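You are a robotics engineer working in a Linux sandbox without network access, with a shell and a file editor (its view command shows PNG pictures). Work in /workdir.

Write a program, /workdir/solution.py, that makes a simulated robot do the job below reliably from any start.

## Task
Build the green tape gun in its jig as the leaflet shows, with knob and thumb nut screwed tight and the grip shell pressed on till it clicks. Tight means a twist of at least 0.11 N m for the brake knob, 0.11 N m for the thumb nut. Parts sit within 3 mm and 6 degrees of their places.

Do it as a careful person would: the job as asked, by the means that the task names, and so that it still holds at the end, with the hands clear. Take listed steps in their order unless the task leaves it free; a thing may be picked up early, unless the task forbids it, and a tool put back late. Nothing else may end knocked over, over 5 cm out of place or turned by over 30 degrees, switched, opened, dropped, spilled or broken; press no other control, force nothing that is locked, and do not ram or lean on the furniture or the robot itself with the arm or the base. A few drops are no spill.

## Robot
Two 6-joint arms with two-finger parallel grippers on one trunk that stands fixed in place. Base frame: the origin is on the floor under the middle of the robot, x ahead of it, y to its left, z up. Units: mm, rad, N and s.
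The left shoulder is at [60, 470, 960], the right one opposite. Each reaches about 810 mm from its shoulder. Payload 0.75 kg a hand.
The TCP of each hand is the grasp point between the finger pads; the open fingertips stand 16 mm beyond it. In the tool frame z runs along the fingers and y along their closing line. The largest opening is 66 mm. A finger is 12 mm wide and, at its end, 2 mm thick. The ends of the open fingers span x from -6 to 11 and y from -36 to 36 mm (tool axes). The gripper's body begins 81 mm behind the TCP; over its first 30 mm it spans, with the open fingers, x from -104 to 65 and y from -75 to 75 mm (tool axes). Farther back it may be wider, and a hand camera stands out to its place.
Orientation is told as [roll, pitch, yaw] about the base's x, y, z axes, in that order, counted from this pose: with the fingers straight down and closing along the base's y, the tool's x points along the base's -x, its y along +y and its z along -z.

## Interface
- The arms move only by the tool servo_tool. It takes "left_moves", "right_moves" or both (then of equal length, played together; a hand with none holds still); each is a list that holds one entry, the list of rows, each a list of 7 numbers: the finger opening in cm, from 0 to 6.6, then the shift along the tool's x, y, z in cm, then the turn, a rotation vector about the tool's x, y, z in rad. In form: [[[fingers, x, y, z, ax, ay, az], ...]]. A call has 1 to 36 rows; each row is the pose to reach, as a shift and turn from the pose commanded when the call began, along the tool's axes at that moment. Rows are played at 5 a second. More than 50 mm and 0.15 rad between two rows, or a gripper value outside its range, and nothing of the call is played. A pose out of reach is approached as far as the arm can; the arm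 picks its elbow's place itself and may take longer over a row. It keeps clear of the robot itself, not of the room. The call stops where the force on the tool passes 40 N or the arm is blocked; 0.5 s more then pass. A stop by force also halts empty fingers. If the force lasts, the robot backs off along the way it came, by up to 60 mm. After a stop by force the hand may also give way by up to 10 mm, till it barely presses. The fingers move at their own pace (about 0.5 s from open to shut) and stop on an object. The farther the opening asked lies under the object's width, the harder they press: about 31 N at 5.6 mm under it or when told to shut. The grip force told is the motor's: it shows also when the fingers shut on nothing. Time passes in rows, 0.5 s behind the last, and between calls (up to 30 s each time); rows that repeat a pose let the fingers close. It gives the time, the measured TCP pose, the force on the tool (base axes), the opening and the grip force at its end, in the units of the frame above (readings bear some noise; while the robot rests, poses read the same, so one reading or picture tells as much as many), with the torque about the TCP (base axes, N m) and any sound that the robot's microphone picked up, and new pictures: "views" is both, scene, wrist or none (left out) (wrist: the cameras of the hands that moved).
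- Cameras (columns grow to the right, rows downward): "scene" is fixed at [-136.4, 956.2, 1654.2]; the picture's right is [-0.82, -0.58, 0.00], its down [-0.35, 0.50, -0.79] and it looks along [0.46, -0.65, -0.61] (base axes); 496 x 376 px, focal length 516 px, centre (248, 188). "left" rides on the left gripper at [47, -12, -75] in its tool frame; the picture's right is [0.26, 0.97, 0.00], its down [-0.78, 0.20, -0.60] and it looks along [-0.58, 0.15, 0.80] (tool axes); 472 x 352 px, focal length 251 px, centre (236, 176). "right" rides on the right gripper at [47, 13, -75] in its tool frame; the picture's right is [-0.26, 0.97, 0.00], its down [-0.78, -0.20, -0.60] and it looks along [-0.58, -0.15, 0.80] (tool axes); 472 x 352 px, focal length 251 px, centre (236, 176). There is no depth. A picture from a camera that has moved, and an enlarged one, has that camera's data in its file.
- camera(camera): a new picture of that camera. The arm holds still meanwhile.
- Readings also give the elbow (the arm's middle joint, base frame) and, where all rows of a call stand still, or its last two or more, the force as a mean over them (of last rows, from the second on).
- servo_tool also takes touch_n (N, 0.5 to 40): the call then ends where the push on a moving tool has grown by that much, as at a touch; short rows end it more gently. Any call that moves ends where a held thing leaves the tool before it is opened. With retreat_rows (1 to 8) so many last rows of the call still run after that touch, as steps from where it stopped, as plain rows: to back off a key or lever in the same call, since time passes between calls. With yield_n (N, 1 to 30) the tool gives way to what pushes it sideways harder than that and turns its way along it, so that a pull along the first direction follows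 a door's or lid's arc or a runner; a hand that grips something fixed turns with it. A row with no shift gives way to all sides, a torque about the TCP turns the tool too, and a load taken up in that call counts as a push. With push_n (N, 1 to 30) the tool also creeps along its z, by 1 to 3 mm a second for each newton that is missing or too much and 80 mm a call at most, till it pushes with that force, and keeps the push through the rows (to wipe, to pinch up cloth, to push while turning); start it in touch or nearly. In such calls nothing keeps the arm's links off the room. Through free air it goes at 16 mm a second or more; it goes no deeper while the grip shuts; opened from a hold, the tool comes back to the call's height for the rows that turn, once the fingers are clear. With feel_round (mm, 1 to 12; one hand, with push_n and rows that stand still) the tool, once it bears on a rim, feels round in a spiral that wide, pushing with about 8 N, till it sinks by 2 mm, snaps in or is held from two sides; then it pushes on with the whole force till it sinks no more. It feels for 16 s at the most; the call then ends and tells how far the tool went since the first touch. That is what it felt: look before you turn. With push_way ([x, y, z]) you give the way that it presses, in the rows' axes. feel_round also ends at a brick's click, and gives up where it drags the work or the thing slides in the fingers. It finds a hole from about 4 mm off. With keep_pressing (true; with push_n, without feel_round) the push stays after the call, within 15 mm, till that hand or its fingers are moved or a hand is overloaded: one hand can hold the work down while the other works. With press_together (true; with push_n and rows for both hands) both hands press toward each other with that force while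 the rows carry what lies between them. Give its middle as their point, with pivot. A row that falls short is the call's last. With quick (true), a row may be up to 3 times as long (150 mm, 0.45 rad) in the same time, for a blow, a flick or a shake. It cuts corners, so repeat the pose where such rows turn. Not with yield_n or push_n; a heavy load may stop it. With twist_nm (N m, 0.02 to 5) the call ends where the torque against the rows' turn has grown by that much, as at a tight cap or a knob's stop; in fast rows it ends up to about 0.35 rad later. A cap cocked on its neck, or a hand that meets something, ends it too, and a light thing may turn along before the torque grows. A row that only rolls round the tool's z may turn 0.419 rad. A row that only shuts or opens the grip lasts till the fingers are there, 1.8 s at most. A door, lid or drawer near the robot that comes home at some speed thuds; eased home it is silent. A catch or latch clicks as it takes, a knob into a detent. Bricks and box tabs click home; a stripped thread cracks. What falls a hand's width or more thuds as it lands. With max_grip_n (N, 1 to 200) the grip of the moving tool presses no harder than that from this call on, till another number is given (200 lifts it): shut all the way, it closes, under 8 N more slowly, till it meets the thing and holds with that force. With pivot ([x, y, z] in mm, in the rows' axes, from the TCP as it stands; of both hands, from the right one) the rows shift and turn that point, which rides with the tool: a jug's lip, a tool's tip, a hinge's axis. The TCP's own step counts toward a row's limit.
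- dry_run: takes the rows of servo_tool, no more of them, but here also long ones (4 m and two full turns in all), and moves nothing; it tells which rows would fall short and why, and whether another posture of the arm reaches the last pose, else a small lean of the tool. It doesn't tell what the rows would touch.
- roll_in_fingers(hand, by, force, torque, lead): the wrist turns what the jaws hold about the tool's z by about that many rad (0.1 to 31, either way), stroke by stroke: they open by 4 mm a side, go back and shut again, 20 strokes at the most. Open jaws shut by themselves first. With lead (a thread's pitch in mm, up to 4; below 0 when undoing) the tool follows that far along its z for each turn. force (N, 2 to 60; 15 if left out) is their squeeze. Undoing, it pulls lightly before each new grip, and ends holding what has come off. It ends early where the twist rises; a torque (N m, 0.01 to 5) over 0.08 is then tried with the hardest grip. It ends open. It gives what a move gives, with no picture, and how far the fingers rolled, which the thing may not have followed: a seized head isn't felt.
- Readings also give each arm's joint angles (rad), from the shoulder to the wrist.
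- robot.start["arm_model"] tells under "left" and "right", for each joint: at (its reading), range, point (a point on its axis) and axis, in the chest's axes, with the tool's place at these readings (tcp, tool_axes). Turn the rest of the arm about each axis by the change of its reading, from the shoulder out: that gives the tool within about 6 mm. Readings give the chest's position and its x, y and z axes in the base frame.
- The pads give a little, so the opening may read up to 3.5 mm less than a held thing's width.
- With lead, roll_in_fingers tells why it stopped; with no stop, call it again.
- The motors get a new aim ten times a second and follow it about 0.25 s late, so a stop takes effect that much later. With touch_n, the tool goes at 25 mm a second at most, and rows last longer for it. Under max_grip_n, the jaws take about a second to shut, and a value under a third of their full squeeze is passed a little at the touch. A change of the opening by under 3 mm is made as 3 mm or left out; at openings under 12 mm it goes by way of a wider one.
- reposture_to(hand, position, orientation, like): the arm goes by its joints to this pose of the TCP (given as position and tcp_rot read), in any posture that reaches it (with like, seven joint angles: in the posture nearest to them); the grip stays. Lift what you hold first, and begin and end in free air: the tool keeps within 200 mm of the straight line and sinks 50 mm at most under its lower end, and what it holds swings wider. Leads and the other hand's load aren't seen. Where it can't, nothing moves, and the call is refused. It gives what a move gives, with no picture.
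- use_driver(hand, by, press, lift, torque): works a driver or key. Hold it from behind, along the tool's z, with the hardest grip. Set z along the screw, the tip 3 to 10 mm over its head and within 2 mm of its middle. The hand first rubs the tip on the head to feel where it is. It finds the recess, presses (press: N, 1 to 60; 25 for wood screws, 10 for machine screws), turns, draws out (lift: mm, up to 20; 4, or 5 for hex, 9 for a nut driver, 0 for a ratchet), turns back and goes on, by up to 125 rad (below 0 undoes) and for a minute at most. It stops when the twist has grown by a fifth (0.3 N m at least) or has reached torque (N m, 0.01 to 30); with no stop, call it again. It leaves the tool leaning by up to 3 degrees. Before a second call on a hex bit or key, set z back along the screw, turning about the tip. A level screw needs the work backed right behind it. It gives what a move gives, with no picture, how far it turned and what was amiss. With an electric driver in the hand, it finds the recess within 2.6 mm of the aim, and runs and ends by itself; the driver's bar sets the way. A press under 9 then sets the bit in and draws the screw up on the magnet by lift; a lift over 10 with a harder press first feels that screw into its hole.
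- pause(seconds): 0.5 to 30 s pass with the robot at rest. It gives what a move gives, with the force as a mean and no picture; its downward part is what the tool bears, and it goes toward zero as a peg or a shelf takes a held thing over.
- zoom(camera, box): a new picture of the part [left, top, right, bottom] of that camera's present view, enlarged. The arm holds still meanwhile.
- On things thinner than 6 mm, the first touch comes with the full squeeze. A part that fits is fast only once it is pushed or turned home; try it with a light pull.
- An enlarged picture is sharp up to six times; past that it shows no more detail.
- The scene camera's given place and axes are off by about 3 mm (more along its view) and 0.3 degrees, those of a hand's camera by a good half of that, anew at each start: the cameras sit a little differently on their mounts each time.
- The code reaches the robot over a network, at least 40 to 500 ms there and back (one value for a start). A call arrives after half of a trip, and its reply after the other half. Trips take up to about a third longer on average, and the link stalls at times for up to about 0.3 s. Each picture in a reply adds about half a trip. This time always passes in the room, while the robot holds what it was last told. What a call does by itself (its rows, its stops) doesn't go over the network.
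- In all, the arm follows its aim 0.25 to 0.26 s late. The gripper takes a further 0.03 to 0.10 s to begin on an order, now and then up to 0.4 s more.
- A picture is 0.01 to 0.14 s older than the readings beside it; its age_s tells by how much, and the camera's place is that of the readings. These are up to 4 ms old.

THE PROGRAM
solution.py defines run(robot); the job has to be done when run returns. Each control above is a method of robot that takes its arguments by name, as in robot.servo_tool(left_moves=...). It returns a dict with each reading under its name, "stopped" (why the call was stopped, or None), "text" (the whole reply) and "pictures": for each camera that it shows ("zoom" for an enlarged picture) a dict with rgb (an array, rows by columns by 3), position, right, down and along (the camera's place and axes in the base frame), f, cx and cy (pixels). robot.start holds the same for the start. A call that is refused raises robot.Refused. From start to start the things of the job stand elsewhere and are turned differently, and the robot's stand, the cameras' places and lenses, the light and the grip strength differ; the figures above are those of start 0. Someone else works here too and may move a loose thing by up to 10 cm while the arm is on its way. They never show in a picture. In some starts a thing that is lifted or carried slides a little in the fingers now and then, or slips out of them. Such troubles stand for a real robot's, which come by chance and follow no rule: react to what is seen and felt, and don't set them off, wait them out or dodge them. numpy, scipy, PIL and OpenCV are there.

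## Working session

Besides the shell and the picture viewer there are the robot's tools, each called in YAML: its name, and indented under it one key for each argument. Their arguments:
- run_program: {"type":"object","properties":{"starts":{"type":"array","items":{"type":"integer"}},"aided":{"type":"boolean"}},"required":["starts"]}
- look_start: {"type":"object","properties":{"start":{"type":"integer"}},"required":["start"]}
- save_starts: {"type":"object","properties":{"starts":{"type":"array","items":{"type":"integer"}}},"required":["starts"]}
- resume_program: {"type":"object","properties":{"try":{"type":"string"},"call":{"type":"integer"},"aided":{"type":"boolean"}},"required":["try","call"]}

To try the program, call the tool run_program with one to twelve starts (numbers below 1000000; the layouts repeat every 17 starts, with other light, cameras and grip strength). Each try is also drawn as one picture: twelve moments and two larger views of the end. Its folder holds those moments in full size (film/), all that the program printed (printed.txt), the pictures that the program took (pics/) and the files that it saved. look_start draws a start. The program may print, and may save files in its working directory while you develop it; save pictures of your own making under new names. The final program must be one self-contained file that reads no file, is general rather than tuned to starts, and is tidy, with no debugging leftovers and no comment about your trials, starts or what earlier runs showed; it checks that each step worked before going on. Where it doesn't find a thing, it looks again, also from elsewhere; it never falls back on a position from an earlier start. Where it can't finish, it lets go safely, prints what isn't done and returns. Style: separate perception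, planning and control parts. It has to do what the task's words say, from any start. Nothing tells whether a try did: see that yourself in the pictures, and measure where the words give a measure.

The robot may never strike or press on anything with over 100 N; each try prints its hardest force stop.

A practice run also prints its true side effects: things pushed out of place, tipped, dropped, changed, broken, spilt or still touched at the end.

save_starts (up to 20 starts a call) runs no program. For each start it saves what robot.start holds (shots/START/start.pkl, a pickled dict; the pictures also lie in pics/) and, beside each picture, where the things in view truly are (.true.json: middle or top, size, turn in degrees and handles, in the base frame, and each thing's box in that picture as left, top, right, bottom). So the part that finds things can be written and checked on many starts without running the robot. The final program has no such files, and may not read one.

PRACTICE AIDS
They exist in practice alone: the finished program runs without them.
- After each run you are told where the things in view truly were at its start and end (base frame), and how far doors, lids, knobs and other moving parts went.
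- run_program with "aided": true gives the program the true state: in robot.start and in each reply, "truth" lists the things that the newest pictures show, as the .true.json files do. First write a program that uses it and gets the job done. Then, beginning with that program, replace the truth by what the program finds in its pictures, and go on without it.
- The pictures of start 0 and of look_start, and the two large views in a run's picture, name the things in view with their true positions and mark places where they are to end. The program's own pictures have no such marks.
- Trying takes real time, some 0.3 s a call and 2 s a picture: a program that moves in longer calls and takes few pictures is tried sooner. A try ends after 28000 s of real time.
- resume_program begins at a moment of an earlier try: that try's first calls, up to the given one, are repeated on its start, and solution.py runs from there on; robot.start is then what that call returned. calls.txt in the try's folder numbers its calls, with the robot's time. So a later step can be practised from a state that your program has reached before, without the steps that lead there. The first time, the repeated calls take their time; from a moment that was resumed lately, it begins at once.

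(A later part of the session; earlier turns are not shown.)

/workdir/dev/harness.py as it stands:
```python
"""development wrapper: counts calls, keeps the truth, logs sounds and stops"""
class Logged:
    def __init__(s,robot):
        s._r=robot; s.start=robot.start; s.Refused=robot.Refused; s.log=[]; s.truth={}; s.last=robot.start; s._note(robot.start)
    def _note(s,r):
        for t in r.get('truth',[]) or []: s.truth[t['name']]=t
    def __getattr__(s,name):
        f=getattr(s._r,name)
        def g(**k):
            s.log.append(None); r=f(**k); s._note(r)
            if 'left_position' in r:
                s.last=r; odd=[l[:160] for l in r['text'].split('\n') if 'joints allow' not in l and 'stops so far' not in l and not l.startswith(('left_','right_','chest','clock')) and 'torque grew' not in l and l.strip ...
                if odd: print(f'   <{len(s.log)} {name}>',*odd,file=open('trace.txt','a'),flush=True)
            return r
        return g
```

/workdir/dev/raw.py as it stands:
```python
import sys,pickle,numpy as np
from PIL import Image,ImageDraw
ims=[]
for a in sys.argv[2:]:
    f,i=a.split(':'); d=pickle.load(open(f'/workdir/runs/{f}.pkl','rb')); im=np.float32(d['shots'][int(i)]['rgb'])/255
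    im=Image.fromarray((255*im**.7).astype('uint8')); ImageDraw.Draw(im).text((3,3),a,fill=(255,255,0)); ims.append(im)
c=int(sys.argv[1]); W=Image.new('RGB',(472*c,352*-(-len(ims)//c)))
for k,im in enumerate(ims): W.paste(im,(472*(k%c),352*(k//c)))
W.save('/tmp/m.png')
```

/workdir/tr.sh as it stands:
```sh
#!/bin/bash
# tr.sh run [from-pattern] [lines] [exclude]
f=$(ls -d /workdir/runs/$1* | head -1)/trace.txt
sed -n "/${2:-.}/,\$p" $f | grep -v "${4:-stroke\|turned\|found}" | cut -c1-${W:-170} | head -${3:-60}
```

View /tmp/m.png

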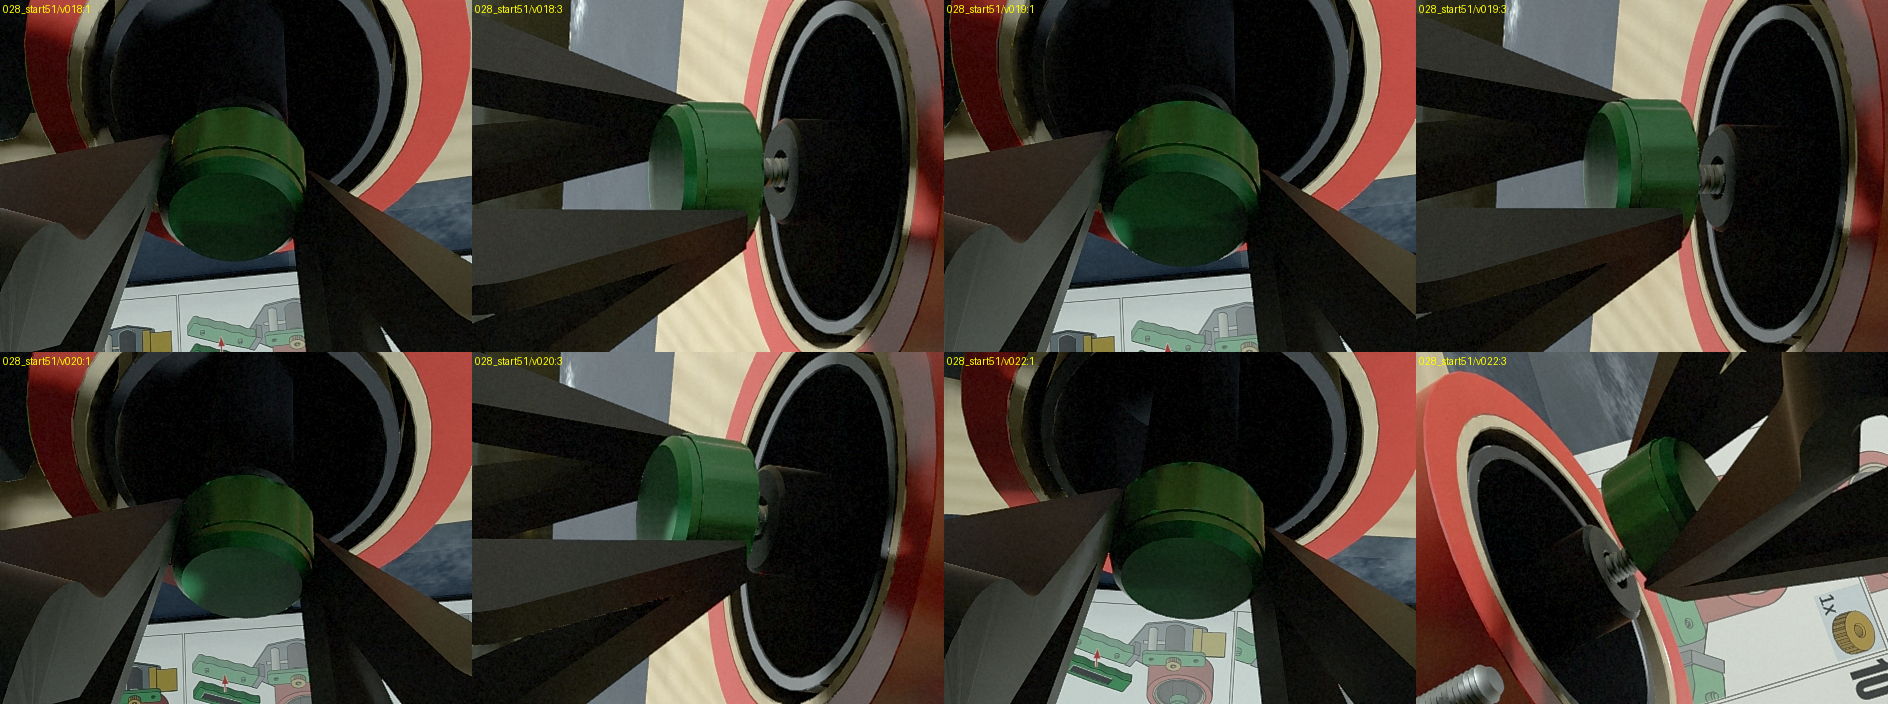

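```bash
cd /workdir && python3 dev/raw.py 4 028_start51/v018:0 028_start51/v018:2 028_start51/v019:0 028_start51/v019:2 028_start51/v020:0 028_start51/v020:2 028_start51/v022:0 028_start51/v022:2; sed -n 185,238p runs/028_start51/calls.txt | cut -c1-260; cat dev/drive.py
```

```text
185 337.2 s servo_tool
186 337.3 s camera
187 337.4 s zoom
188 338.1 s camera
189 338.2 s zoom
190 340.3 s servo_tool
191 342.3 s servo_tool
192 343.9 s servo_tool
193 344.6 s servo_tool
194 344.7 s camera
195 344.8 s zoom
196 345.5 s camera
197 345.7 s zoom
198 364.2 s servo_tool
199 364.3 s camera
200 364.4 s zoom
201 365.1 s camera
202 365.2 s zoom
203 367.0 s reposture_to
204 368.6 s servo_tool
205 375.4 s servo_tool
206 377.5 s servo_tool
207 379.9 s servo_tool
208 381.5 s servo_tool
209 387.1 s servo_tool
210 387.2 s camera
211 387.3 s zoom
212 387.9 s camera
213 388.0 s zoom
214 391.6 s servo_tool
215 393.5 s servo_tool
216 395.5 s servo_tool
217 397.1 s servo_tool
218 397.8 s servo_tool
219 399.4 s servo_tool
220 401.0 s servo_tool
221 402.5 s servo_tool
222 403.3 s servo_tool
223 403.4 s camera
224 403.5 s zoom
225 404.2 s camera
226 404.3 s zoom
227 413.3 s servo_tool
228 417.3 s servo_tool
229 417.4 s camera
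230 417.5 s zoom
231 418.0 s camera
232 418.1 s zoom
233 438.5 s servo_tool
234 438.6 s camera
235 438.7 s zoom
236 439.3 s camera
237 439.4 s zoom
238 442.4 s reposture_to
import sys,os,time,pickle,builtins
sys.path.insert(0,'/workdir/dev')
from data import *
from harness import Logged
import sol
np.set_printoptions(precision=1,suppress=True,linewidth=220)
OUT=open('trace.txt','a')
def log(*a): print(*a,file=OUT,flush=True)
def both(*a): print(*a,flush=True); log('!!',*a)
sol.print=both
class Dev(Job):
    count=0
    def truth(s,part):
        t=s.robot.truth.get(NAMES[part.name]); b=s.robot.truth.get('tape gun board')
        return None if t is None or b is None else (np.round(rot_z(-90-b['yaw'])@(np.array(t['centre'])-[*b['centre'][:2],754])).astype(int).tolist(),t['tilt'],int(t['yaw']))
    def trace(s,what,part,*a):
        head=f"[{len(s.robot.log)} {s.robot.last['clock']:.0f}s] {what} {part.name if part else ''}"
        if a and isinstance(a[0],list) and isinstance(a[0][0],Shot):
            shots,pose,support=a[:3]; Dev.count+=1; b=Placed(pose,None,part.mesh,part.name)
            for i,sh in enumerate(shots): overlay(sh,[b]+s.scene.fixed,s.scene.others(part.name)+sh.blockers,g=.7).save(f'v{Dev.count:03d}{"abcd"[i]}_{what}_{part.name}.jpg',quality=88)
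            arm=[x for x in s.arms.values() if x.part is part]
            pickle.dump(dict(name=part.name,what=what,pose=pose,truth=s.truth(part),hand=arm[0].pose if arm else None,shots=[dict(rgb=np.round(np.exp(sh.log)-18).astype('uint8'),f=sh.f,cx=sh.middle[0]+.5,cy=sh.middle[1]+.5,free=np.packbits(sh.free),wood=sh.wood,camera=sh.camera.pose,enlarged=sh.enlarged,blockers=[(b.pose,int(round(s.arms['left'].width)),int(round(s.arms['right'].width))) for b in sh.blockers]) for sh in shots],camera=shots[0].camera.pose,expected=shots[0].camera.expected,others={b.name:b.pose for b in s.scene.others(part.name)}),open(f'v{Dev.count:03d}.pkl','wb'))
            log(head,f'v{Dev.count} sup {support:.2f} sc {a[3]:.1f}',apply(pose,part.mesh.centre),f'tilt {angle_between(pose[:3,2],UP):.0f}',s.truth(part) or '',f'n{len(shots)}',
                  *( ['in',apply(arm[0].held,part.mesh.centre),'w',arm[0].width] if arm else []),*a[4:])
        else:
            log(head,*[(x*[1,1,1,57.3,57.3,57.3] if isinstance(x,np.ndarray) and x.shape==(6,) else round(float(x),1) if isinstance(x,float) else x[:70] if isinstance(x,str) else x) for x in a if x is not None])
    def checkpoint(s,name):
        r=s.robot; objs=[s,s.eyes,*s.arms.values()]
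        for o in objs: o.robot=None
        for a in s.arms.values(): a.reply={k:v for k,v in a.reply.items() if k!='pictures'}
        pickle.dump((s,r.truth,len(r.log),Dev.count),open(f'cp_{name}.pkl','wb'))
        for o in objs: o.robot=r
        log('== checkpoint',name,'call',len(r.log),f'cpu {time.process_time():.0f}',*[(t['centre'][:2],t['yaw']) for t in [r.truth.get('tape gun board')] if t])
    def fit(s,part):
        s.checkpoint(part.name)
        if s.only and part.name not in s.only: return True
        return super().fit(part)
    def step(s,part):
        s.steps=getattr(s,'steps',0)+1
        if s.steps>s.limit: raise KeyboardInterrupt
        return super().step(part)
def eye_trace(s,side,placed,camera):
    d=gap(camera.pose,camera.expected)
    if not placed or d[0]>4.5 or d[1]>1.3: log(f'[{len(s.robot.log)} {s.robot.last["clock"]:.0f}s]','unregistered' if not placed else 'far',side,np.array(d),camera.pose[:3,3])
Eyes.trace=eye_trace
def resume(robot,path):
    s,truth,n,Dev.count=pickle.load(open(path,'rb')); r=Logged(robot); r.truth={**truth,**r.truth}; r.log=[None]*n
    if 'clock' not in r.last: r.last=s.arms['left'].reply
    for o in [s,s.eyes,*s.arms.values()]: o.robot=r
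    for a in s.arms.values():
        a.clicked=False
        if a.part: a.part=PARTS[a.part.name]
    return s
def go(robot,run=None,first='washer',only=None,limit=12):
    """the job, from a checkpoint if given"""
    job=resume(robot,f'/workdir/runs/{run}/cp_{first}.pkl') if run else Dev(Logged(robot))
    job.only,job.limit=only,limit; left=list(PARTS)[list(PARTS).index(first):]
    try:
        if not run: job.get_bearings()
        while left:
            job.steps=0
            if not job.fit(PARTS[left[0]]): break
            left.pop(0)
        job.stand_back()
    except KeyboardInterrupt: pass
    both('LEFT',left,f'calls {len(job.robot.log)} cpu {time.process_time():.0f}')
    return job
```

View /tmp/m.png

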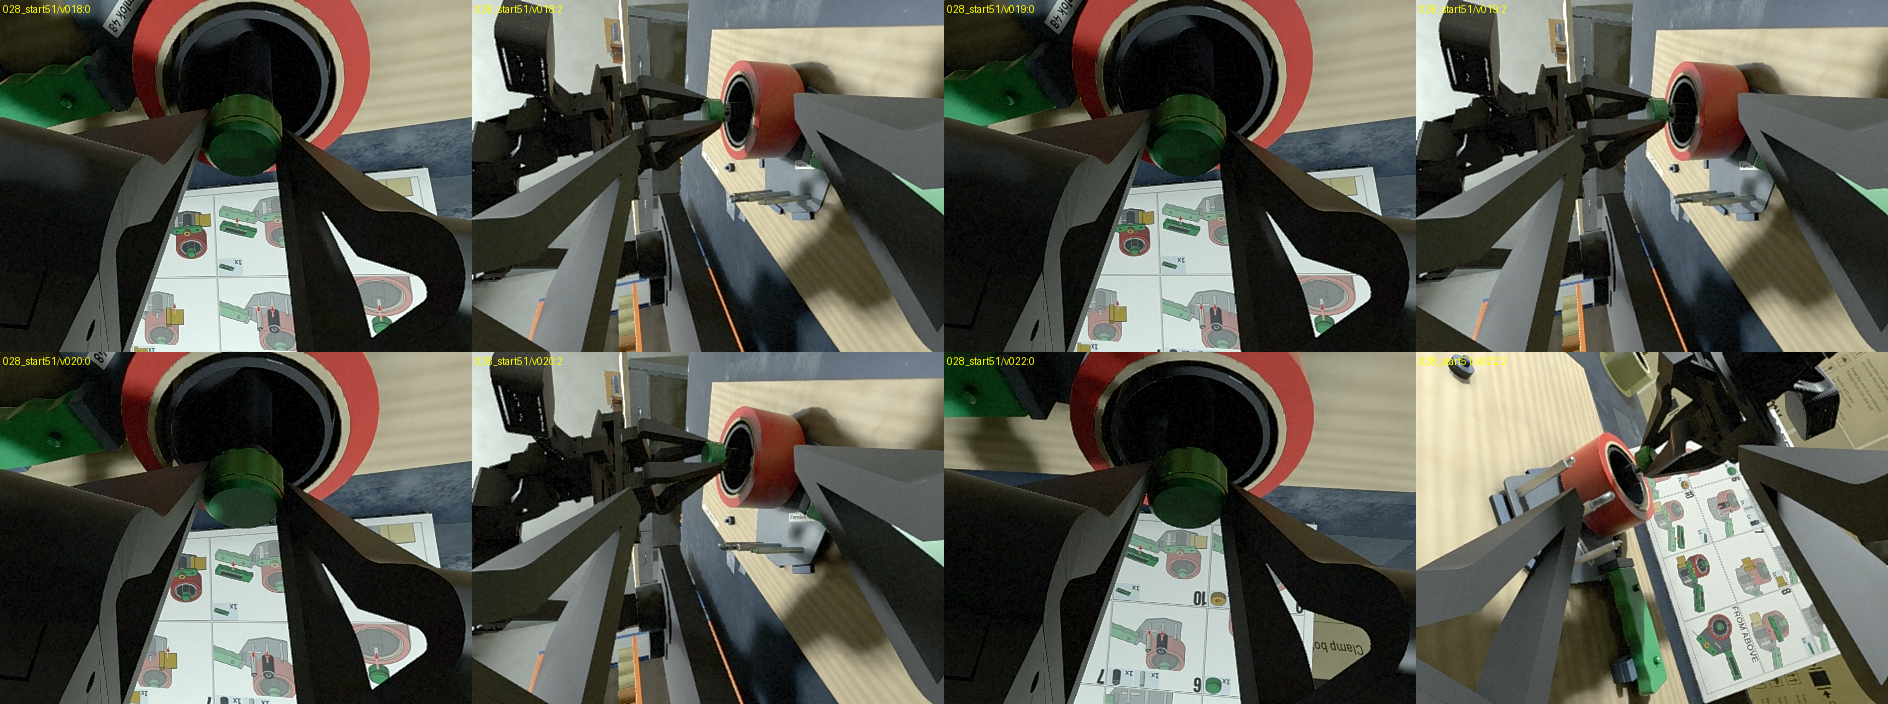

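```bash
cd /workdir && for f in runs/02[5-8]_*/trace.txt; do echo "$f $(grep -c 'went since' $f)"; done; grep -h -B1 -A3 "went since" runs/02[3-8]_*/trace.txt | grep -v "unregistered\|far " | cut -c1-150 | grep -v "^--" | awk 'NR<=400' | grep -v "lower\|move" | head -90
```

```text
runs/025_start22/trace.txt 0
runs/025_start35/trace.txt 0
runs/025_start39/trace.txt 0
runs/025_start48/trace.txt 0
runs/026_start52/trace.txt 2
runs/026_start56/trace.txt 0
runs/026_start59/trace.txt 1
runs/026_start61/trace.txt 0
runs/027_start58/trace.txt 1
runs/027_start62/trace.txt 2
runs/027_start64/trace.txt 0
runs/027_start78/trace.txt 0
runs/028_start51/trace.txt 8
runs/028_start63/trace.txt 0
runs/028_start65/trace.txt 6
runs/028_start66/trace.txt 2
[122 236s] held shell v12 sup 0.62 sc 3.9 [ 43.4 -72.4  39.8] tilt 2 ([42, -73, 40], 2, -91) n4 in [-30.3   1.1  37.3] w 32.4
   <123 servo_tool> the right tool went since the first touch: [-3.1, -3.0, -1.1] stopped in row 6 (right hand): it sank and bears again, or is held f
[126 251s] held shell v13 sup 0.62 sc 4.9 [ 42.7 -74.8  40.4] tilt 5 ([41, -75, 40], 5, -92) n3 in [-31.    0.7  35.4] w 32.4
!! shell: it did not go onto its post
[149 287s] held shell v15 sup 0.66 sc 4.1 [ 40.  -73.4  40.1] tilt 1 ([40, -74, 40], 2, -92) n4 in [-30.8  -0.   35. ] w 32.4
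   <150 servo_tool> the right tool went since the first touch: [-2.4, -2.4, -3.7] stopped in row 6 (right hand): it sank and bears again, or is held f
[153 303s] held shell v16 sup 0.64 sc 4.6 [ 41.7 -74.2  40.1] tilt 4 ([41, -74, 40], 5, -93) n3 in [-30.7   0.9  34.7] w 32.4
!! shell: it did not go onto its post
[206 460s] held shell v32 sup 0.38 sc 2.2 [ 42.4 -73.6  41.2] tilt 0 ([42, -74, 42], 178, -90) n3 in [16.  -0.8 22.2] w 32.6
   <207 servo_tool> the right tool went since the first touch: [-1.0, -0.3, 0.8]
[210 480s] held shell v33 sup 0.37 sc 2.0 [ 43.4 -73.7  42.6] tilt 2 ([44, -74, 43], 179, -91) n3 in [15.  -1.3 23.1] w 32.6
[215 490s] held shell v34 sup 0.39 sc 0.5 [ 43.9 -72.4  43.7] tilt 3 ([44, -74, 43], 179, -91) n3 in [15.  -1.3 23.1] w 32.6
!! shell: it did not go onto its post
[67 142s] held shell v6 sup 0.64 sc 4.4 [ 41.1 -72.8  38.3] tilt 0 ([41, -73, 38], 1, -90) n4 in [-32.5   0.9  41.9] w 32.4
   <68 servo_tool> the right tool went since the first touch: [0.4, 0.1, -1.4]
[72 163s] held shell v7 sup 0.59 sc 4.2 [ 42.5 -71.1  36.6] tilt 1 ([42, -72, 37], 1, -89) n4 in [-32.5   0.8  41.4] w 32.2
[82 174s] seen shell v8 sup 0.65 sc 5.8 [ 43.4 -71.8  36.7] tilt 2 ([42, -72, 37], 0, -89) n4
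[95 203s] held shell v8 sup 0.60 sc 4.2 [ 42.6 -73.5  42.2] tilt 8 ([41, -73, 42], 6, -92) n3 in [-19.5  -0.2  30.6] w 32.5
   <96 servo_tool> the right tool went since the first touch: [-4.5, -3.9, -3.9]
[99 223s] held shell v9 sup 0.61 sc 4.2 [ 41.4 -75.3  41. ] tilt 9 ([40, -75, 41], 8, -92) n3 in [-20.   -0.5  30.5] w 32.5
!! shell: it did not go onto its post
[127 269s] held shell v12 sup 0.61 sc 4.5 [ 41.4 -74.4  40.9] tilt 7 ([40, -74, 41], 6, -93) n3 in [-19.3  -0.4  28.9] w 32.5
   <128 servo_tool> the right tool went since the first touch: [0.7, -0.6, -1.5]
[131 289s] held shell v13 sup 0.58 sc 4.5 [ 42.9 -73.7  40.9] tilt 8 ([41, -74, 41], 7, -92) n3 in [-19.7  -0.4  29.8] w 32.5
!! shell: it did not go onto its post
[155 330s] held shell v15 sup 0.60 sc 4.3 [ 42.9 -72.8  41.6] tilt 7 ([41, -73, 42], 5, -93) n3 in [-20.7  -0.3  29.6] w 32.5
   <156 servo_tool> the right tool went since the first touch: [-0.4, -0.6, -2.6]
[159 350s] held shell v16 sup 0.61 sc 4.0 [ 44.8 -72.4  40.1] tilt 7 ([43, -72, 40], 6, -95) n3 in [-20.5  -0.8  29.3] w 32.5
!! shell: it did not go onto its post
[195 406s] held shell v20 sup 0.57 sc 5.1 [ 43.7 -72.2  41. ] tilt 7 ([43, -72, 41], 7, -93) n3 in [-21.4  -0.5  28.6] w 32.5
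   <196 servo_tool> the right tool went since the first touch: [-3.8, -3.2, -0.3]
[199 426s] held shell v21 sup 0.60 sc 5.1 [ 40.8 -75.   41.5] tilt 8 ([40, -75, 41], 9, -92) n3 in [-21.8  -0.7  27.5] w 32.5
!! shell: it did not go onto its post
[222 464s] held shell v23 sup 0.62 sc 4.5 [ 39.1 -74.5  41.1] tilt 5 ([38, -74, 41], 7, -93) n3 in [-21.4  -0.5  27.7] w 32.5
   <223 servo_tool> the right tool went since the first touch: [-2.2, -2.2, -1.0]
[226 484s] held shell v24 sup 0.61 sc 4.4 [ 37.4 -74.7  41.5] tilt 8 ([37, -75, 41], 10, -90) n3 in [-21.5  -0.4  27.4] w 32.5
!! shell: it did not go onto its post
[249 524s] held shell v26 sup 0.56 sc 4.2 [ 41.5 -73.4  40.6] tilt 8 ([40, -73, 41], 7, -93) n3 in [-21.9  -0.4  27. ] w 32.5
   <250 servo_tool> the right tool went since the first touch: [-1.7, -1.8, -1.0]
[253 544s] held shell v27 sup 0.61 sc 4.8 [ 39.8 -74.6  41.5] tilt 8 ([39, -74, 41], 10, -90) n3 in [-22.2  -0.9  26.8] w 32.5
!! shell: it did not go onto its post
[276 583s] held shell v29 sup 0.59 sc 4.9 [ 40.2 -75.6  40.7] tilt 9 ([39, -76, 41], 7, -92) n3 in [-22.3  -0.4  25.9] w 32.5
   <277 servo_tool> the right tool went since the first touch: [-3.7, -2.8, 0.4]
[280 605s] held shell v30 sup 0.58 sc 5.4 [ 38.7 -76.4  42.7] tilt 11 ([38, -76, 43], 11, -91) n3 in [-22.1  -0.7  25.7] w 32.5
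!! shell: it did not go onto its post
[73 168s] held shell v7 sup 0.64 sc 5.1 [ 41.5 -74.5  47.9] tilt 1 ([41, -75, 47], 1, -90) n3 in [25.1  0.2 32.4] w 32.5
[77 190s] held shell v8 sup 0.62 sc 5.2 [ 39.9 -74.2  38.1] tilt 2 ([39, -75, 38], 3, -91) n3 in [25.8  0.3 31.6] w 32.5
[87 202s] seen shell v9 sup 0.59 sc 5.7 [ 41.1 -73.2  36.7] tilt 1 ([40, -74, 37], 0, -91) n4
[195 368s] held knob v20 sup 0.82 sc 6.9 [46.1 75.9 84.6] tilt 0 ([45, 75, 84], 0, 38) n4 in [ 5.1 -0.1 14.3] w 28.8
   <196 servo_tool> the left tool went since the first touch: [-0.2, 0.3, -2.3]
[200 387s] held knob v21 sup 0.81 sc 6.9 [46.4 75.3 82.6] tilt 0 ([46, 76, 82], 0, 36) n4 in [ 5.2 -0.1 14.2] w 28.8
[210 396s] seen knob v22 sup 0.80 sc 9.1 [46.1 74.9 83.4] tilt 0 ([46, 76, 82], 0, 38) n4
[800 1879s] held shell v76 sup 0.64 sc 4.6 [ 41.  -73.5  38.5] tilt 3 ([39, -73, 39], 2, -92) n3 in [ 2.3  0.5 14.1] w 32.2
   <801 servo_tool> the right tool went since the first touch: [0.9, 1.4, -2.8]
[804 1899s] held shell v77 sup 0.62 sc 4.5 [ 42.9 -71.6  36.7] tilt 4 ([41, -71, 37], 1, -90) n3 in [ 2.4  0.5 13.9] w 32.2
[190 349s] held knob v20 sup 0.69 sc 5.1 [46.2 75.1 84.8] tilt 0 ([46, 76, 84], 1, -83) n4 in [ 3.7 -0.2 10.1] w 29.2
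   <191 servo_tool> the left tool went since the first touch: [1.5, -0.1, -0.1]
[195 370s] held knob v21 sup 0.77 sc 5.5 [47.1 75.3 83. ] tilt 1 ([47, 75, 83], 1, -84) n4 in [ 3.8 -0.2  9.9] w 29.2
[205 379s] seen knob v22 sup 0.72 sc 7.5 [45.7 75.6 82.6] tilt 0 ([46, 76, 82], 0, -83) n4
[100 200s] held hub v9 sup 0.68 sc 6.8 [ 45.3  74.5 107.7] tilt 0 ([45, 74, 107], 1, -169) n3 in [19.1 -0.4 30.4] w 21.2
   <101 servo_tool> the left tool went since the first touch: [0.6, 1.0, -68.1] stopped in row 6 (left hand): it sank and bears again, or is held from
[104 209s] held hub v10 sup 0.68 sc 6.4 [46.4 76.  38.1] tilt 1 ([46, 75, 38], 1, -168) n3 in [19.1 -0.4 30.4] w 21.2
[113 218s] seen hub v11 sup 0.70 sc 8.5 [46.5 75.4 37.7] tilt 0 ([46, 75, 37], 0, -167) n3
[185 338s] held knob v19 sup 0.76 sc 6.8 [46.1 74.8 85.9] tilt 0 ([46, 76, 86], 0, -93) n4 in [ 4.2 -0.1 10.6] w 29.0
   <186 servo_tool> the left tool went since the first touch: [-0.4, 1.0, -0.7]
[190 356s] held knob v20 sup 0.77 sc 6.3 [45.5 75.7 82.3] tilt 1 ([45, 76, 83], 1, -94) n4 in [ 4.2 -0.1 10.5] w 29.0
[199 364s] seen knob v21 sup 0.72 sc 8.8 [45.1 75.3 82.6] tilt 0 ([45, 76, 82], 0, -94) n4
[206 380s] stroke knob [1.2 0.6 0.1] 0 0.0
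[527 1152s] held cheek v53 sup 0.77 sc 5.1 [-31.7  24.9  76.2] tilt 180 ([-32, 25, 76], 179, 118) n4 in [-14.4   0.1  22.3] w 26.9
   <528 servo_tool> the left tool went since the first touch: [0.1, -0.3, -4.3] stopped in row 6 (left hand): it sank and bears again, or is held from
[531 1163s] held cheek v54 sup 0.74 sc 5.2 [-31.5  25.1  58.6] tilt 179 ([-32, 25, 58], 179, 118) n3 in [-14.5   0.   22.1] w 26.9
[540 1171s] seen cheek v55 sup 0.75 sc 6.5 [-32.   25.4  58.3] tilt 179 ([-33, 25, 58], 180, 119) n4
== checkpoint nut call 540 cpu 153 ([555.0, 0.0], -90.0)
[197 345s] held knob v19 sup 0.80 sc 5.8 [46.4 75.5 85.5] tilt 1 ([46, 75, 86], 1, 24) n4 in [ 2.6 -0.1 10. ] w 28.9
   <198 servo_tool> the left tool went since the first touch: [8.8, -0.4, 1.4]
[202 364s] held knob v20 sup 0.74 sc 5.4 [54.  76.  85.2] tilt 6 ([54, 75, 85], 6, 25) n4 in [ 2.6 -0.1  9.9] w 29.2
!! knob: it did not go onto its post
[232 417s] held knob v23 sup 0.66 sc 4.1 [46.4 77.6 90.1] tilt 0 ([47, 76, 90], 0, 39) n4 in [2.9 0.  8.7] w 28.9
   <233 servo_tool> the left tool went since the first touch: [-1.6, 1.2, -1.9]
[237 438s] held knob v24 sup 0.68 sc 3.2 [48.8 77.4 85. ] tilt 4 ([50, 76, 85], 4, 40) n4 in [ 3.  -0.   8.5] w 28.9
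!! knob: it did not go onto its post
[259 476s] held knob v26 sup 0.77 sc 4.3 [46.9 78.1 84.6] tilt 4 ([46, 78, 85], 4, 68) n4 in [ 2.2 -0.   7.7] w 29.2
   <260 servo_tool> the left tool went since the first touch: [9.8, 4.5, 0.4]
[264 493s] held knob v27 sup 0.52 sc 2.4 [56.4 82.1 87.2] tilt 11 ([57, 83, 87], 11, 68) n4 in [ 1.7 -0.1  7.5] w 29.2
!! knob: it did not go onto its post
[295 546s] held knob v30 sup 0.78 sc 4.7 [47.7 72.5 85.9] tilt 16 ([47, 72, 87], 16, -33) n4 in [ 1.8 -0.2  6. ] w 29.2
   <296 servo_tool> the left tool went since the first touch: [-1.0, -2.7, -5.7] stopped in row 6 (left hand): it sank and bears again, or is held fro
[300 556s] held knob v31 sup 0.51 sc 2.3 [50.5 61.5 76.7] tilt 140 ([49, 67, 81], 38, -28) n4 in [ 0.2 -0.2  5.7] w 28.9
!! knob: it did not go onto its post
[357 676s] held knob v38 sup 0.64 sc 4.5 [48.8 74.7 88.5] tilt 1 ([49, 82, 88], 2, 34) n4 in [-2.5 -2.8  8.1] w 28.9
```

```bash
cd /workdir && grep "went since" runs/028_start51/trace.txt | cut -c1-400; cat dev/harness.py; ls runs/028_start51 | grep -v "^v0\|^v1" | head -30; cat src/40_calibration.py
```

```text
   <198 servo_tool> the left tool went since the first touch: [8.8, -0.4, 1.4]
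   <233 servo_tool> the left tool went since the first touch: [-1.6, 1.2, -1.9]
   <260 servo_tool> the left tool went since the first touch: [9.8, 4.5, 0.4]
   <296 servo_tool> the left tool went since the first touch: [-1.0, -2.7, -5.7] stopped in row 6 (left hand): it sank and bears again, or is held from two sides; the commanded pose is now the measured one
   <358 servo_tool> the left tool went since the first touch: [4.3, 1.5, -4.2]
   <423 servo_tool> the left tool went since the first touch: [2.6, 2.6, -2.0]
   <460 servo_tool> the left tool went since the first touch: [-2.3, -2.6, -5.9] stopped in row 6 (left hand): it sank and bears again, or is held from two sides; the commanded pose is now the measured one
   <517 servo_tool> the left tool went since the first touch: [-2.0, -0.3, -1.4]
"""development wrapper: counts calls, keeps the truth, logs sounds and stops"""
class Logged:
    def __init__(s,robot):
        s._r=robot; s.start=robot.start; s.Refused=robot.Refused; s.log=[]; s.truth={}; s.last=robot.start; s._note(robot.start)
    def _note(s,r):
        for t in r.get('truth',[]) or []: s.truth[t['name']]=t
    def __getattr__(s,name):
        f=getattr(s._r,name)
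        def g(**k):
            s.log.append(None); r=f(**k); s._note(r)
            if 'left_position' in r:
                s.last=r; odd=[l[:160] for l in r['text'].split('\n') if 'joints allow' not in l and 'stops so far' not in l and not l.startswith(('left_','right_','chest','clock')) and 'torque grew' not in l and l.strip()]
                if odd: print(f'   <{len(s.log)} {name}>',*odd,file=open('trace.txt','a'),flush=True)
            return r
        return g
calls.txt
cp_hub.pkl
cp_knob.pkl
cp_roll.pkl
cp_washer.pkl
film
film.png
pics
printed.txt
solution.py
trace.txt
SIDES = ("left", "right")


def opposite(side):
    return SIDES[1 - SIDES.index(side)]


class Calibration:
    """Where the hands truly are, learnt from what their cameras see of the work.

    The unknowns are the base's place and, for each arm, the joints' zeros,
    their bending under load and the place of the TCP.
    """

    ARM_SPREAD = np.r_[np.radians([1, 1, 1, 2, 2, 2]), np.radians([0, 1.5, 2, 6, 6, 0]), 1.5, 1.5, 1.5]
    SPREAD = np.r_[30, 30, 10, np.radians([0.3, 0.3, 3]), ARM_SPREAD, ARM_SPREAD]
    SCATTER = np.linalg.inv(certainty(1.0, 0.25))

    def __init__(self, start):
        self.linkages = {side: Linkage(side, start) for side in SIDES}
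        self.mounts = {side: Placed(CAMERA_MOUNTS[side], certainty(1.5, 0.25)) for side in SIDES}
        self.anchor(rigid(None, [530.0, 0.0, BOARD_TOP]))

    def anchor(self, board):
        """Start afresh from a rough pose of the board in the base frame."""
        self.board = board
        self.values = np.zeros(len(self.SPREAD))
        self.covariance = np.eye(len(self.SPREAD))
        self.loosen(0, 0)

    def loosen(self, mm, degrees):
        """Keep what has been learnt, but allow for the board having slid and turned by about so much."""
        loose = [0, 1, 5]
        self.covariance[loose, loose] += (np.array([mm, mm, np.radians(degrees)]) / self.SPREAD[loose]) ** 2
        self.belief, self.sightings = (self.values, np.linalg.inv(self.covariance)), []

    def _unpack(self, side, values):
        values = (self.values if values is None else values) * self.SPREAD
        own = values[6:].reshape(2, -1)[SIDES.index(side)]
        return inverse(nudged(self.board, values[:6])), own[:6], own[6:12], rigid(None, own[12:])

    @property
    def base(self):
        return self._unpack(SIDES[0], None)[0]

    def tool(self, side, joints, values=None):
        base, zeros, bending, tip = self._unpack(side, values)
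        linkage = self.linkages[side]
        return base @ linkage.forward(joints + zeros + bending * linkage.loads(joints)) @ tip

    def joints(self, side, poses, near=None):
        """The readings at which the hand truly has these poses."""
        base, zeros, bending, tip = self._unpack(side, None)
        linkage = self.linkages[side]
        joints = linkage.solve(inverse(base) @ poses @ inverse(tip), near) - zeros
        return joints - bending * linkage.loads(joints)

    def _slopes(self, side, joints):
        """Camera poses at the readings, and their twists by each unknown."""
        poses = np.array([self.tool(side, joints, self.values + step) @ self.mounts[side].pose
                          for step in np.r_[np.zeros((1, len(self.values))), 1e-3 * np.eye(len(self.values))]])
        turn = poses[1:, ..., :3, :3] @ np.swapaxes(poses[0, ..., :3, :3], -1, -2)
        twists = np.concatenate([poses[1:, ..., :3, 3] - poses[0, ..., :3, 3], turn[..., [2, 0, 1], [1, 2, 0]]], -1)
        return poses[0], np.moveaxis(twists, 0, -1) / 1e-3

    def camera(self, side, joints):
        pose, slopes = self._slopes(side, joints)
        return Placed(pose, np.linalg.inv(slopes @ self.covariance @ slopes.T + 2 * self.SCATTER))

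    def learn(self, side, joints, camera):
        """Take in a camera whose pose was fitted to the work."""
        seen = np.linalg.inv(camera.spread) - camera.prior + certainty(100, 30)
        pose = nudged(camera.pose, np.linalg.solve(seen, camera.prior @ difference(camera.pose, camera.expected)))
        self.sightings.append((side, joints, pose, np.linalg.inv(np.linalg.inv(seen) + self.SCATTER)))
        for _ in range(3 if len(self.sightings) < 12 else 1):
            self._solve()

    def _solve(self):
        normal = self.belief[1].copy()
        pull = normal @ (self.belief[0] - self.values)
        for side in SIDES:
            own = [s[1:] for s in self.sightings if s[0] == side]
            if not own:
                continue
            poses, slopes = self._slopes(side, np.array([s[0] for s in own]))
            for (_, seen, weight), pose, slope in zip(own, poses, slopes):
                miss = difference(seen, pose)
                expected = np.linalg.inv(np.linalg.inv(weight) + slope @ self.covariance @ slope.T)
                weight = weight / (1 + miss @ expected @ miss / 25)
                normal += slope.T @ weight @ slope
                pull = pull + slope.T @ weight @ miss
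        self.covariance = np.linalg.inv(normal)
        self.values = self.values + self.covariance @ pull
```

```bash
cd /workdir && W=200 ./tr.sh 028_start65 "checkpoint shell" 110 "stroke\|turned\|found\|unregistered" | cut -c1-175
```

```text
== checkpoint shell call 637 cpu 175 ([556.0, 49.0], -90.0)
   <639 servo_tool> right hand out of reach, approached as far as the arm can: row 9 (row 9: the arm can't take that pose from this posture; short by 14.0 mm and 0.052 rad)
[643 1462s] seen shell v64 sup 0.70 sc 10.5 [ 146.3 -338.2    2.2] tilt 32 ([145, -338, 1], 30, -100) n2
[646 1474s] seen shell v65 sup 0.72 sc 2.8 [ 145.6 -335.1    0. ] tilt 32 ([145, -338, 1], 30, -100) n2
[649 1484s] at grasp shell right [ 0.3 -0.7  0.3] 14.5 0
[651 1486s] shut shell 16.3 15.622265
[654 1488s] held shell v66 sup 0.68 sc 1.2 [ 147.9 -339.4   33.1] tilt 46 ([149, -340, 31], 47, -108) n2 in [-21.4   2.8  57.5] w 14.1
[654 1488s] move shell right hand over
[660 1509s] offered shell v67 sup 0.61 sc 3.0 [-65.1  66.6 150.5] tilt 48 ([-67, 66, 148], 46, -73) n2 in [-18.5  -0.4  61.1] w 14.1
[671 1528s] at grasp shell left [ 0.3 -1.6  1.5]
[673 1530s] shut shell 32.2 33
[678 1534s] held shell v68 sup 0.62 sc 2.0 [-65.3  66.7 149.5] tilt 46 ([-66, 66, 149], 46, -73) n3 in [ 6.9 -0.4 14.9] w 32.2
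[680 1543s] move shell left hand over
[686 1561s] offered shell v69 sup 0.61 sc 2.8 [-79.4 -48.  175.2] tilt 18 ([-79, -50, 176], 20, 104) n2 in [ 7.9 -1.1 13.9] w 32.2
[689 1568s] at grasp shell right [-0.3 -0.1 -0. ]
[691 1570s] shut shell 32.6 33
[696 1573s] held shell v70 sup 0.62 sc 3.4 [-80.2 -48.1 175.7] tilt 17 ([-79, -50, 176], 20, 104) n3 in [29.4 -0.2 47.8] w 32.6
[697 1579s] move shell right seat
[703 1589s] held shell v71 sup 0.66 sc 5.7 [ 44.1 -75.4  47. ] tilt 6 ([44, -75, 47], 5, 90) n3 in [28.8 -0.5 46.8] w 32.6
[703 1589s] line up shell [-4.   3.2 -2. ] 179.8
!! shell: it has shifted in the fingers
[703 1589s] move shell right set down
[709 1608s] held shell v72 sup 0.65 sc 5.3 [-107.4 -261.6   34.5] tilt 2 ([-110, -259, 35], 3, 91) n3 in [28.3 -0.2 45.7] w 32.6
[718 1632s] seen shell v73 sup 0.74 sc 6.5 [-103.8 -257.7    6.9] tilt 0 ([-103, -257, 7], 0, 90) n2
[726 1644s] at grasp shell right [0.5 1.  1.9] 3.3 0.3
[728 1646s] shut shell 32.2 33
[730 1648s] held shell v74 sup 0.76 sc 4.8 [-104.9 -259.3   45.1] tilt 8 ([-105, -259, 45], 0, 90) n1 in [14.3 -0.  24.2] w 32.2
[730 1648s] move shell right seat
[737 1670s] held shell v75 sup 0.64 sc 5.2 [ 43.8 -73.3  45.4] tilt 8 ([43, -73, 45], 9, -90) n3 in [15.  -0.1 24. ] w 32.2
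[737 1670s] line up shell [-3.4  0.6 -0.3] 8.3
   <739 servo_tool> right hand out of reach, approached as far as the arm can: row 2 (row 2: joint 2 at its end (1 is at the shoulder); short by 8.0 mm and 0.035 rad)
!! shell: the arm was stopped (it could not keep to its way)
[739 1674s] move shell right seat
[747 1689s] held shell v76 sup 0.64 sc 5.0 [ 40.2 -74.4  41.5] tilt 6 ([39, -74, 41], 7, -90) n3 in [14.9  0.7 22.9] w 32.2
[747 1689s] line up shell [0.9 1.5 3.6] 1.0
[752 1700s] lower shell 0 [1.3 1.  3.3] [ 0.2 -1.8  5.3]
[755 1706s] lower shell 3 [0.2 1.7 3.1] [-8.7 -4.7  4.1]
[756 1707s] lower shell 6 [1.1 1.3 2.8] [ 1.7 -0.4  9. ]
[757 1709s] lower shell 9 [1.2 0.6 1.2] [-6.4 -3.9 10.1]
[761 1710s] held shell v77 sup 0.63 sc 4.6 [ 45.4 -71.   45.3] tilt 6 ([44, -71, 45], 6, -91) n3 in [14.9  0.6 23. ] w 32.2
   <762 servo_tool> the right tool went since the first touch: [-7.6, -5.6, -4.8]
[765 1726s] held shell v78 sup 0.61 sc 4.7 [ 40.5 -74.9  40.6] tilt 6 ([39, -75, 40], 6, -91) n3 in [15.2  0.8 22.5] w 32.2
!! shell: it did not go onto its post
[767 1731s] move shell right seat
[774 1745s] held shell v79 sup 0.66 sc 5.2 [ 41.5 -72.5  45. ] tilt 6 ([40, -72, 45], 8, -90) n3 in [15.2  0.9 22.4] w 32.2
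[774 1745s] line up shell [-1.6 -1.7  0.1] 0.7
[779 1756s] lower shell 0 [2.5 1.1 5.4] [-2.1 -3.1  4.9]
[782 1762s] lower shell 3 [1.4 1.3 5.5] [-6.3 -2.   1.5]
[783 1764s] lower shell 6 [1.8 0.5 4.2] [ 5.2  2.2 10.4]
[784 1765s] lower shell 9 [1.8 0.2 4.3] [-1.2 -0.1 12.4]
[788 1766s] held shell v80 sup 0.62 sc 5.1 [ 41.9 -74.2  41. ] tilt 5 ([41, -74, 41], 6, -92) n3 in [15.2  0.7 22.5] w 32.2
   <789 servo_tool> the right tool went since the first touch: [-1.6, -1.2, -1.2]
[792 1786s] held shell v81 sup 0.60 sc 4.7 [ 41.3 -74.3  40.5] tilt 7 ([40, -74, 40], 7, -92) n3 in [15.2  0.8 22.5] w 32.2
!! shell: it did not go onto its post
[794 1790s] move shell right set down
[800 1809s] held shell v82 sup 0.63 sc 4.3 [-106.9 -232.8   35.6] tilt 2 ([-109, -233, 34], 0, -90) n3 in [15.3  0.8 22.3] w 32.2
[808 1825s] seen shell v83 sup 0.78 sc 7.8 [-107.  -233.5    7.1] tilt 0 ([-108, -233, 7], 0, -90) n2
[815 1837s] at grasp shell right [-0.2 -1.1 -1.1] 2.0 0.0
[817 1839s] shut shell 32.2 33
[819 1841s] held shell v84 sup 0.74 sc 6.4 [-106.8 -234.    47.4] tilt 4 ([-109, -233, 47], 0, -91) n1 in [-0.1  0.4 13.9] w 32.2
[819 1841s] move shell right seat
[825 1853s] held shell v85 sup 0.64 sc 5.1 [ 42.5 -70.7  47.3] tilt 10 ([41, -71, 47], 11, -90) n3 in [ 0.3  0.3 14. ] w 32.2
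[825 1853s] line up shell [-3.2 -3.1 -2.3] 3.3
[832 1862s] held shell v86 sup 0.66 sc 5.3 [ 40.1 -73.7  48.2] tilt 7 ([38, -74, 48], 9, -91) n3 in [ 0.5  0.6 13.8] w 32.2
[832 1862s] line up shell [-0.5 -0.1 -3.1] 0.5
[835 1869s] lower shell 0 [1.7 1.8 5.5] [-8.3 -6.7  6. ]
[838 1875s] lower shell 3 [0.7 0.9 5.4] [-4.9 -1.5  4.3]
[839 1877s] lower shell 6 [0.9 0.  3.9] [5.7 3.6 8.5]
[840 1878s] lower shell 9 [1.  0.1 3.8] [ 3.9  2.9 13.3]
[844 1879s] held shell v87 sup 0.63 sc 5.1 [ 42.1 -73.8  43.6] tilt 4 ([40, -74, 43], 6, -92) n3 in [ 0.7  0.7 13.6] w 32.2
   <845 servo_tool> right hand out of reach, approached as far as the arm can: row 6 (row 6: joint 2 at its end (1 is at the shoulder); short by 0.0 mm and 0.0 rad) the right 
[848 1890s] held shell v88 sup 0.65 sc 4.7 [ 41.7 -73.6  39.1] tilt 1 ([40, -73, 39], 4, -91) n3 in [ 0.7  0.6 13.4] w 32.2
!! shell: it did not go onto its post
[850 1894s] move shell right seat
[857 1907s] held shell v89 sup 0.70 sc 6.3 [ 42.2 -72.7  45.8] tilt 8 ([40, -72, 46], 12, -90) n3 in [ 1.   0.4 13.1] w 32.2
[857 1907s] line up shell [-1.8 -0.7 -0.8] 1.3
[860 1915s] lower shell 0 [1.1 0.8 4.6] [-3.2 -2.6  4.4]
[863 1920s] lower shell 3 [-0.1  1.2  4.5] [-5.1 -2.4  3.8]
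[864 1922s] lower shell 6 [0.2 0.  2.9] [ 3.8  1.8 10.7]
[865 1924s] lower shell 9 [0.3 0.  2.8] [ 4.2  0.7 12.8]
[869 1924s] held shell v90 sup 0.69 sc 6.3 [ 40.5 -74.   40.1] tilt 5 ([39, -73, 41], 9, -92) n3 in [ 0.6  0.4 13.6] w 32.2
   <870 servo_tool> the right tool went since the first touch: [-6.3, -0.7, -0.8]
[873 1944s] held shell v91 sup 0.71 sc 6.6 [ 35.  -73.3  40.6] tilt 9 ([34, -74, 40], 12, -91) n3 in [ 0.8  0.5 13.2] w 32.2
!! shell: it did not go onto its post
[875 1949s] move shell right seat
[882 1961s] held shell v92 sup 0.69 sc 5.9 [ 43.7 -72.2  45.9] tilt 6 ([42, -72, 46], 11, -90) n3 in [ 1.1  0.6 13. ] w 32.2
[882 1961s] line up shell [-2.6 -1.2 -0.8] 0.7
[889 1971s] held shell v93 sup 0.69 sc 5.9 [ 41.4 -72.5  45.1] tilt 8 ([39, -73, 45], 11, -90) n3 in [ 0.8  0.4 13.2] w 32.2
[889 1971s] line up shell [-0.5 -1.1 -0.1] 0.9
[893 1980s] lower shell 0 [1.5 1.6 5.2] [-0.1 -0.7  1.6]
[896 1986s] lower shell 3 [0.2 1.7 5. ] [-6.3 -4.1  7. ]
[897 1988s] lower shell 6 [0.8 0.7 3.1] [ 7.6  4.3 10.1]
[898 1989s] lower shell 9 [0.5 0.6 3.1] [10.1  6.9 11.5]
[902 1990s] held shell v94 sup 0.67 sc 5.6 [ 41.4 -73.4  40.7] tilt 5 ([39, -74, 41], 8, -92) n3 in [ 0.9  0.5 13.1] w 32.2
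   <903 servo_tool> the right tool went since the first touch: [1.1, -0.2, -4.6]
[906 2010s] held shell v95 sup 0.64 sc 5.4 [ 42.6 -71.9  36. ] tilt 2 ([41, -73, 37], 5, -90) n3 in [ 1.2  0.5 12.8] w 32.6
[915 2017s] seen shell v96 sup 0.61 sc 5.3 [ 42.5 -73.1  37.2] tilt 5 ([41, -73, 37], 0, -90) n4
[925 2049s] touch shell [0.7 1.3 5.2] [4.2 4.1 1.2]
[926 2050s] pushed shell 6 [-0.3 -0.7  4.6] [ 0.4 -0.1 12. ]
[927 2052s] pushed shell 10 [ 0.2 -2.1  4.4] [ 1.7  0.4 14.3]
[928 2054s] pushed shell 14 [-0.4 -2.6  4. ] [ 0.8  0.9 18.7]
   <929 servo_tool> heard: snap
[929 2055s] pushed shell 18 [-0.4 -5.4  3.3] [-2.  -1.1 24.5]
!! LEFT [] calls 934 cpu 257
```

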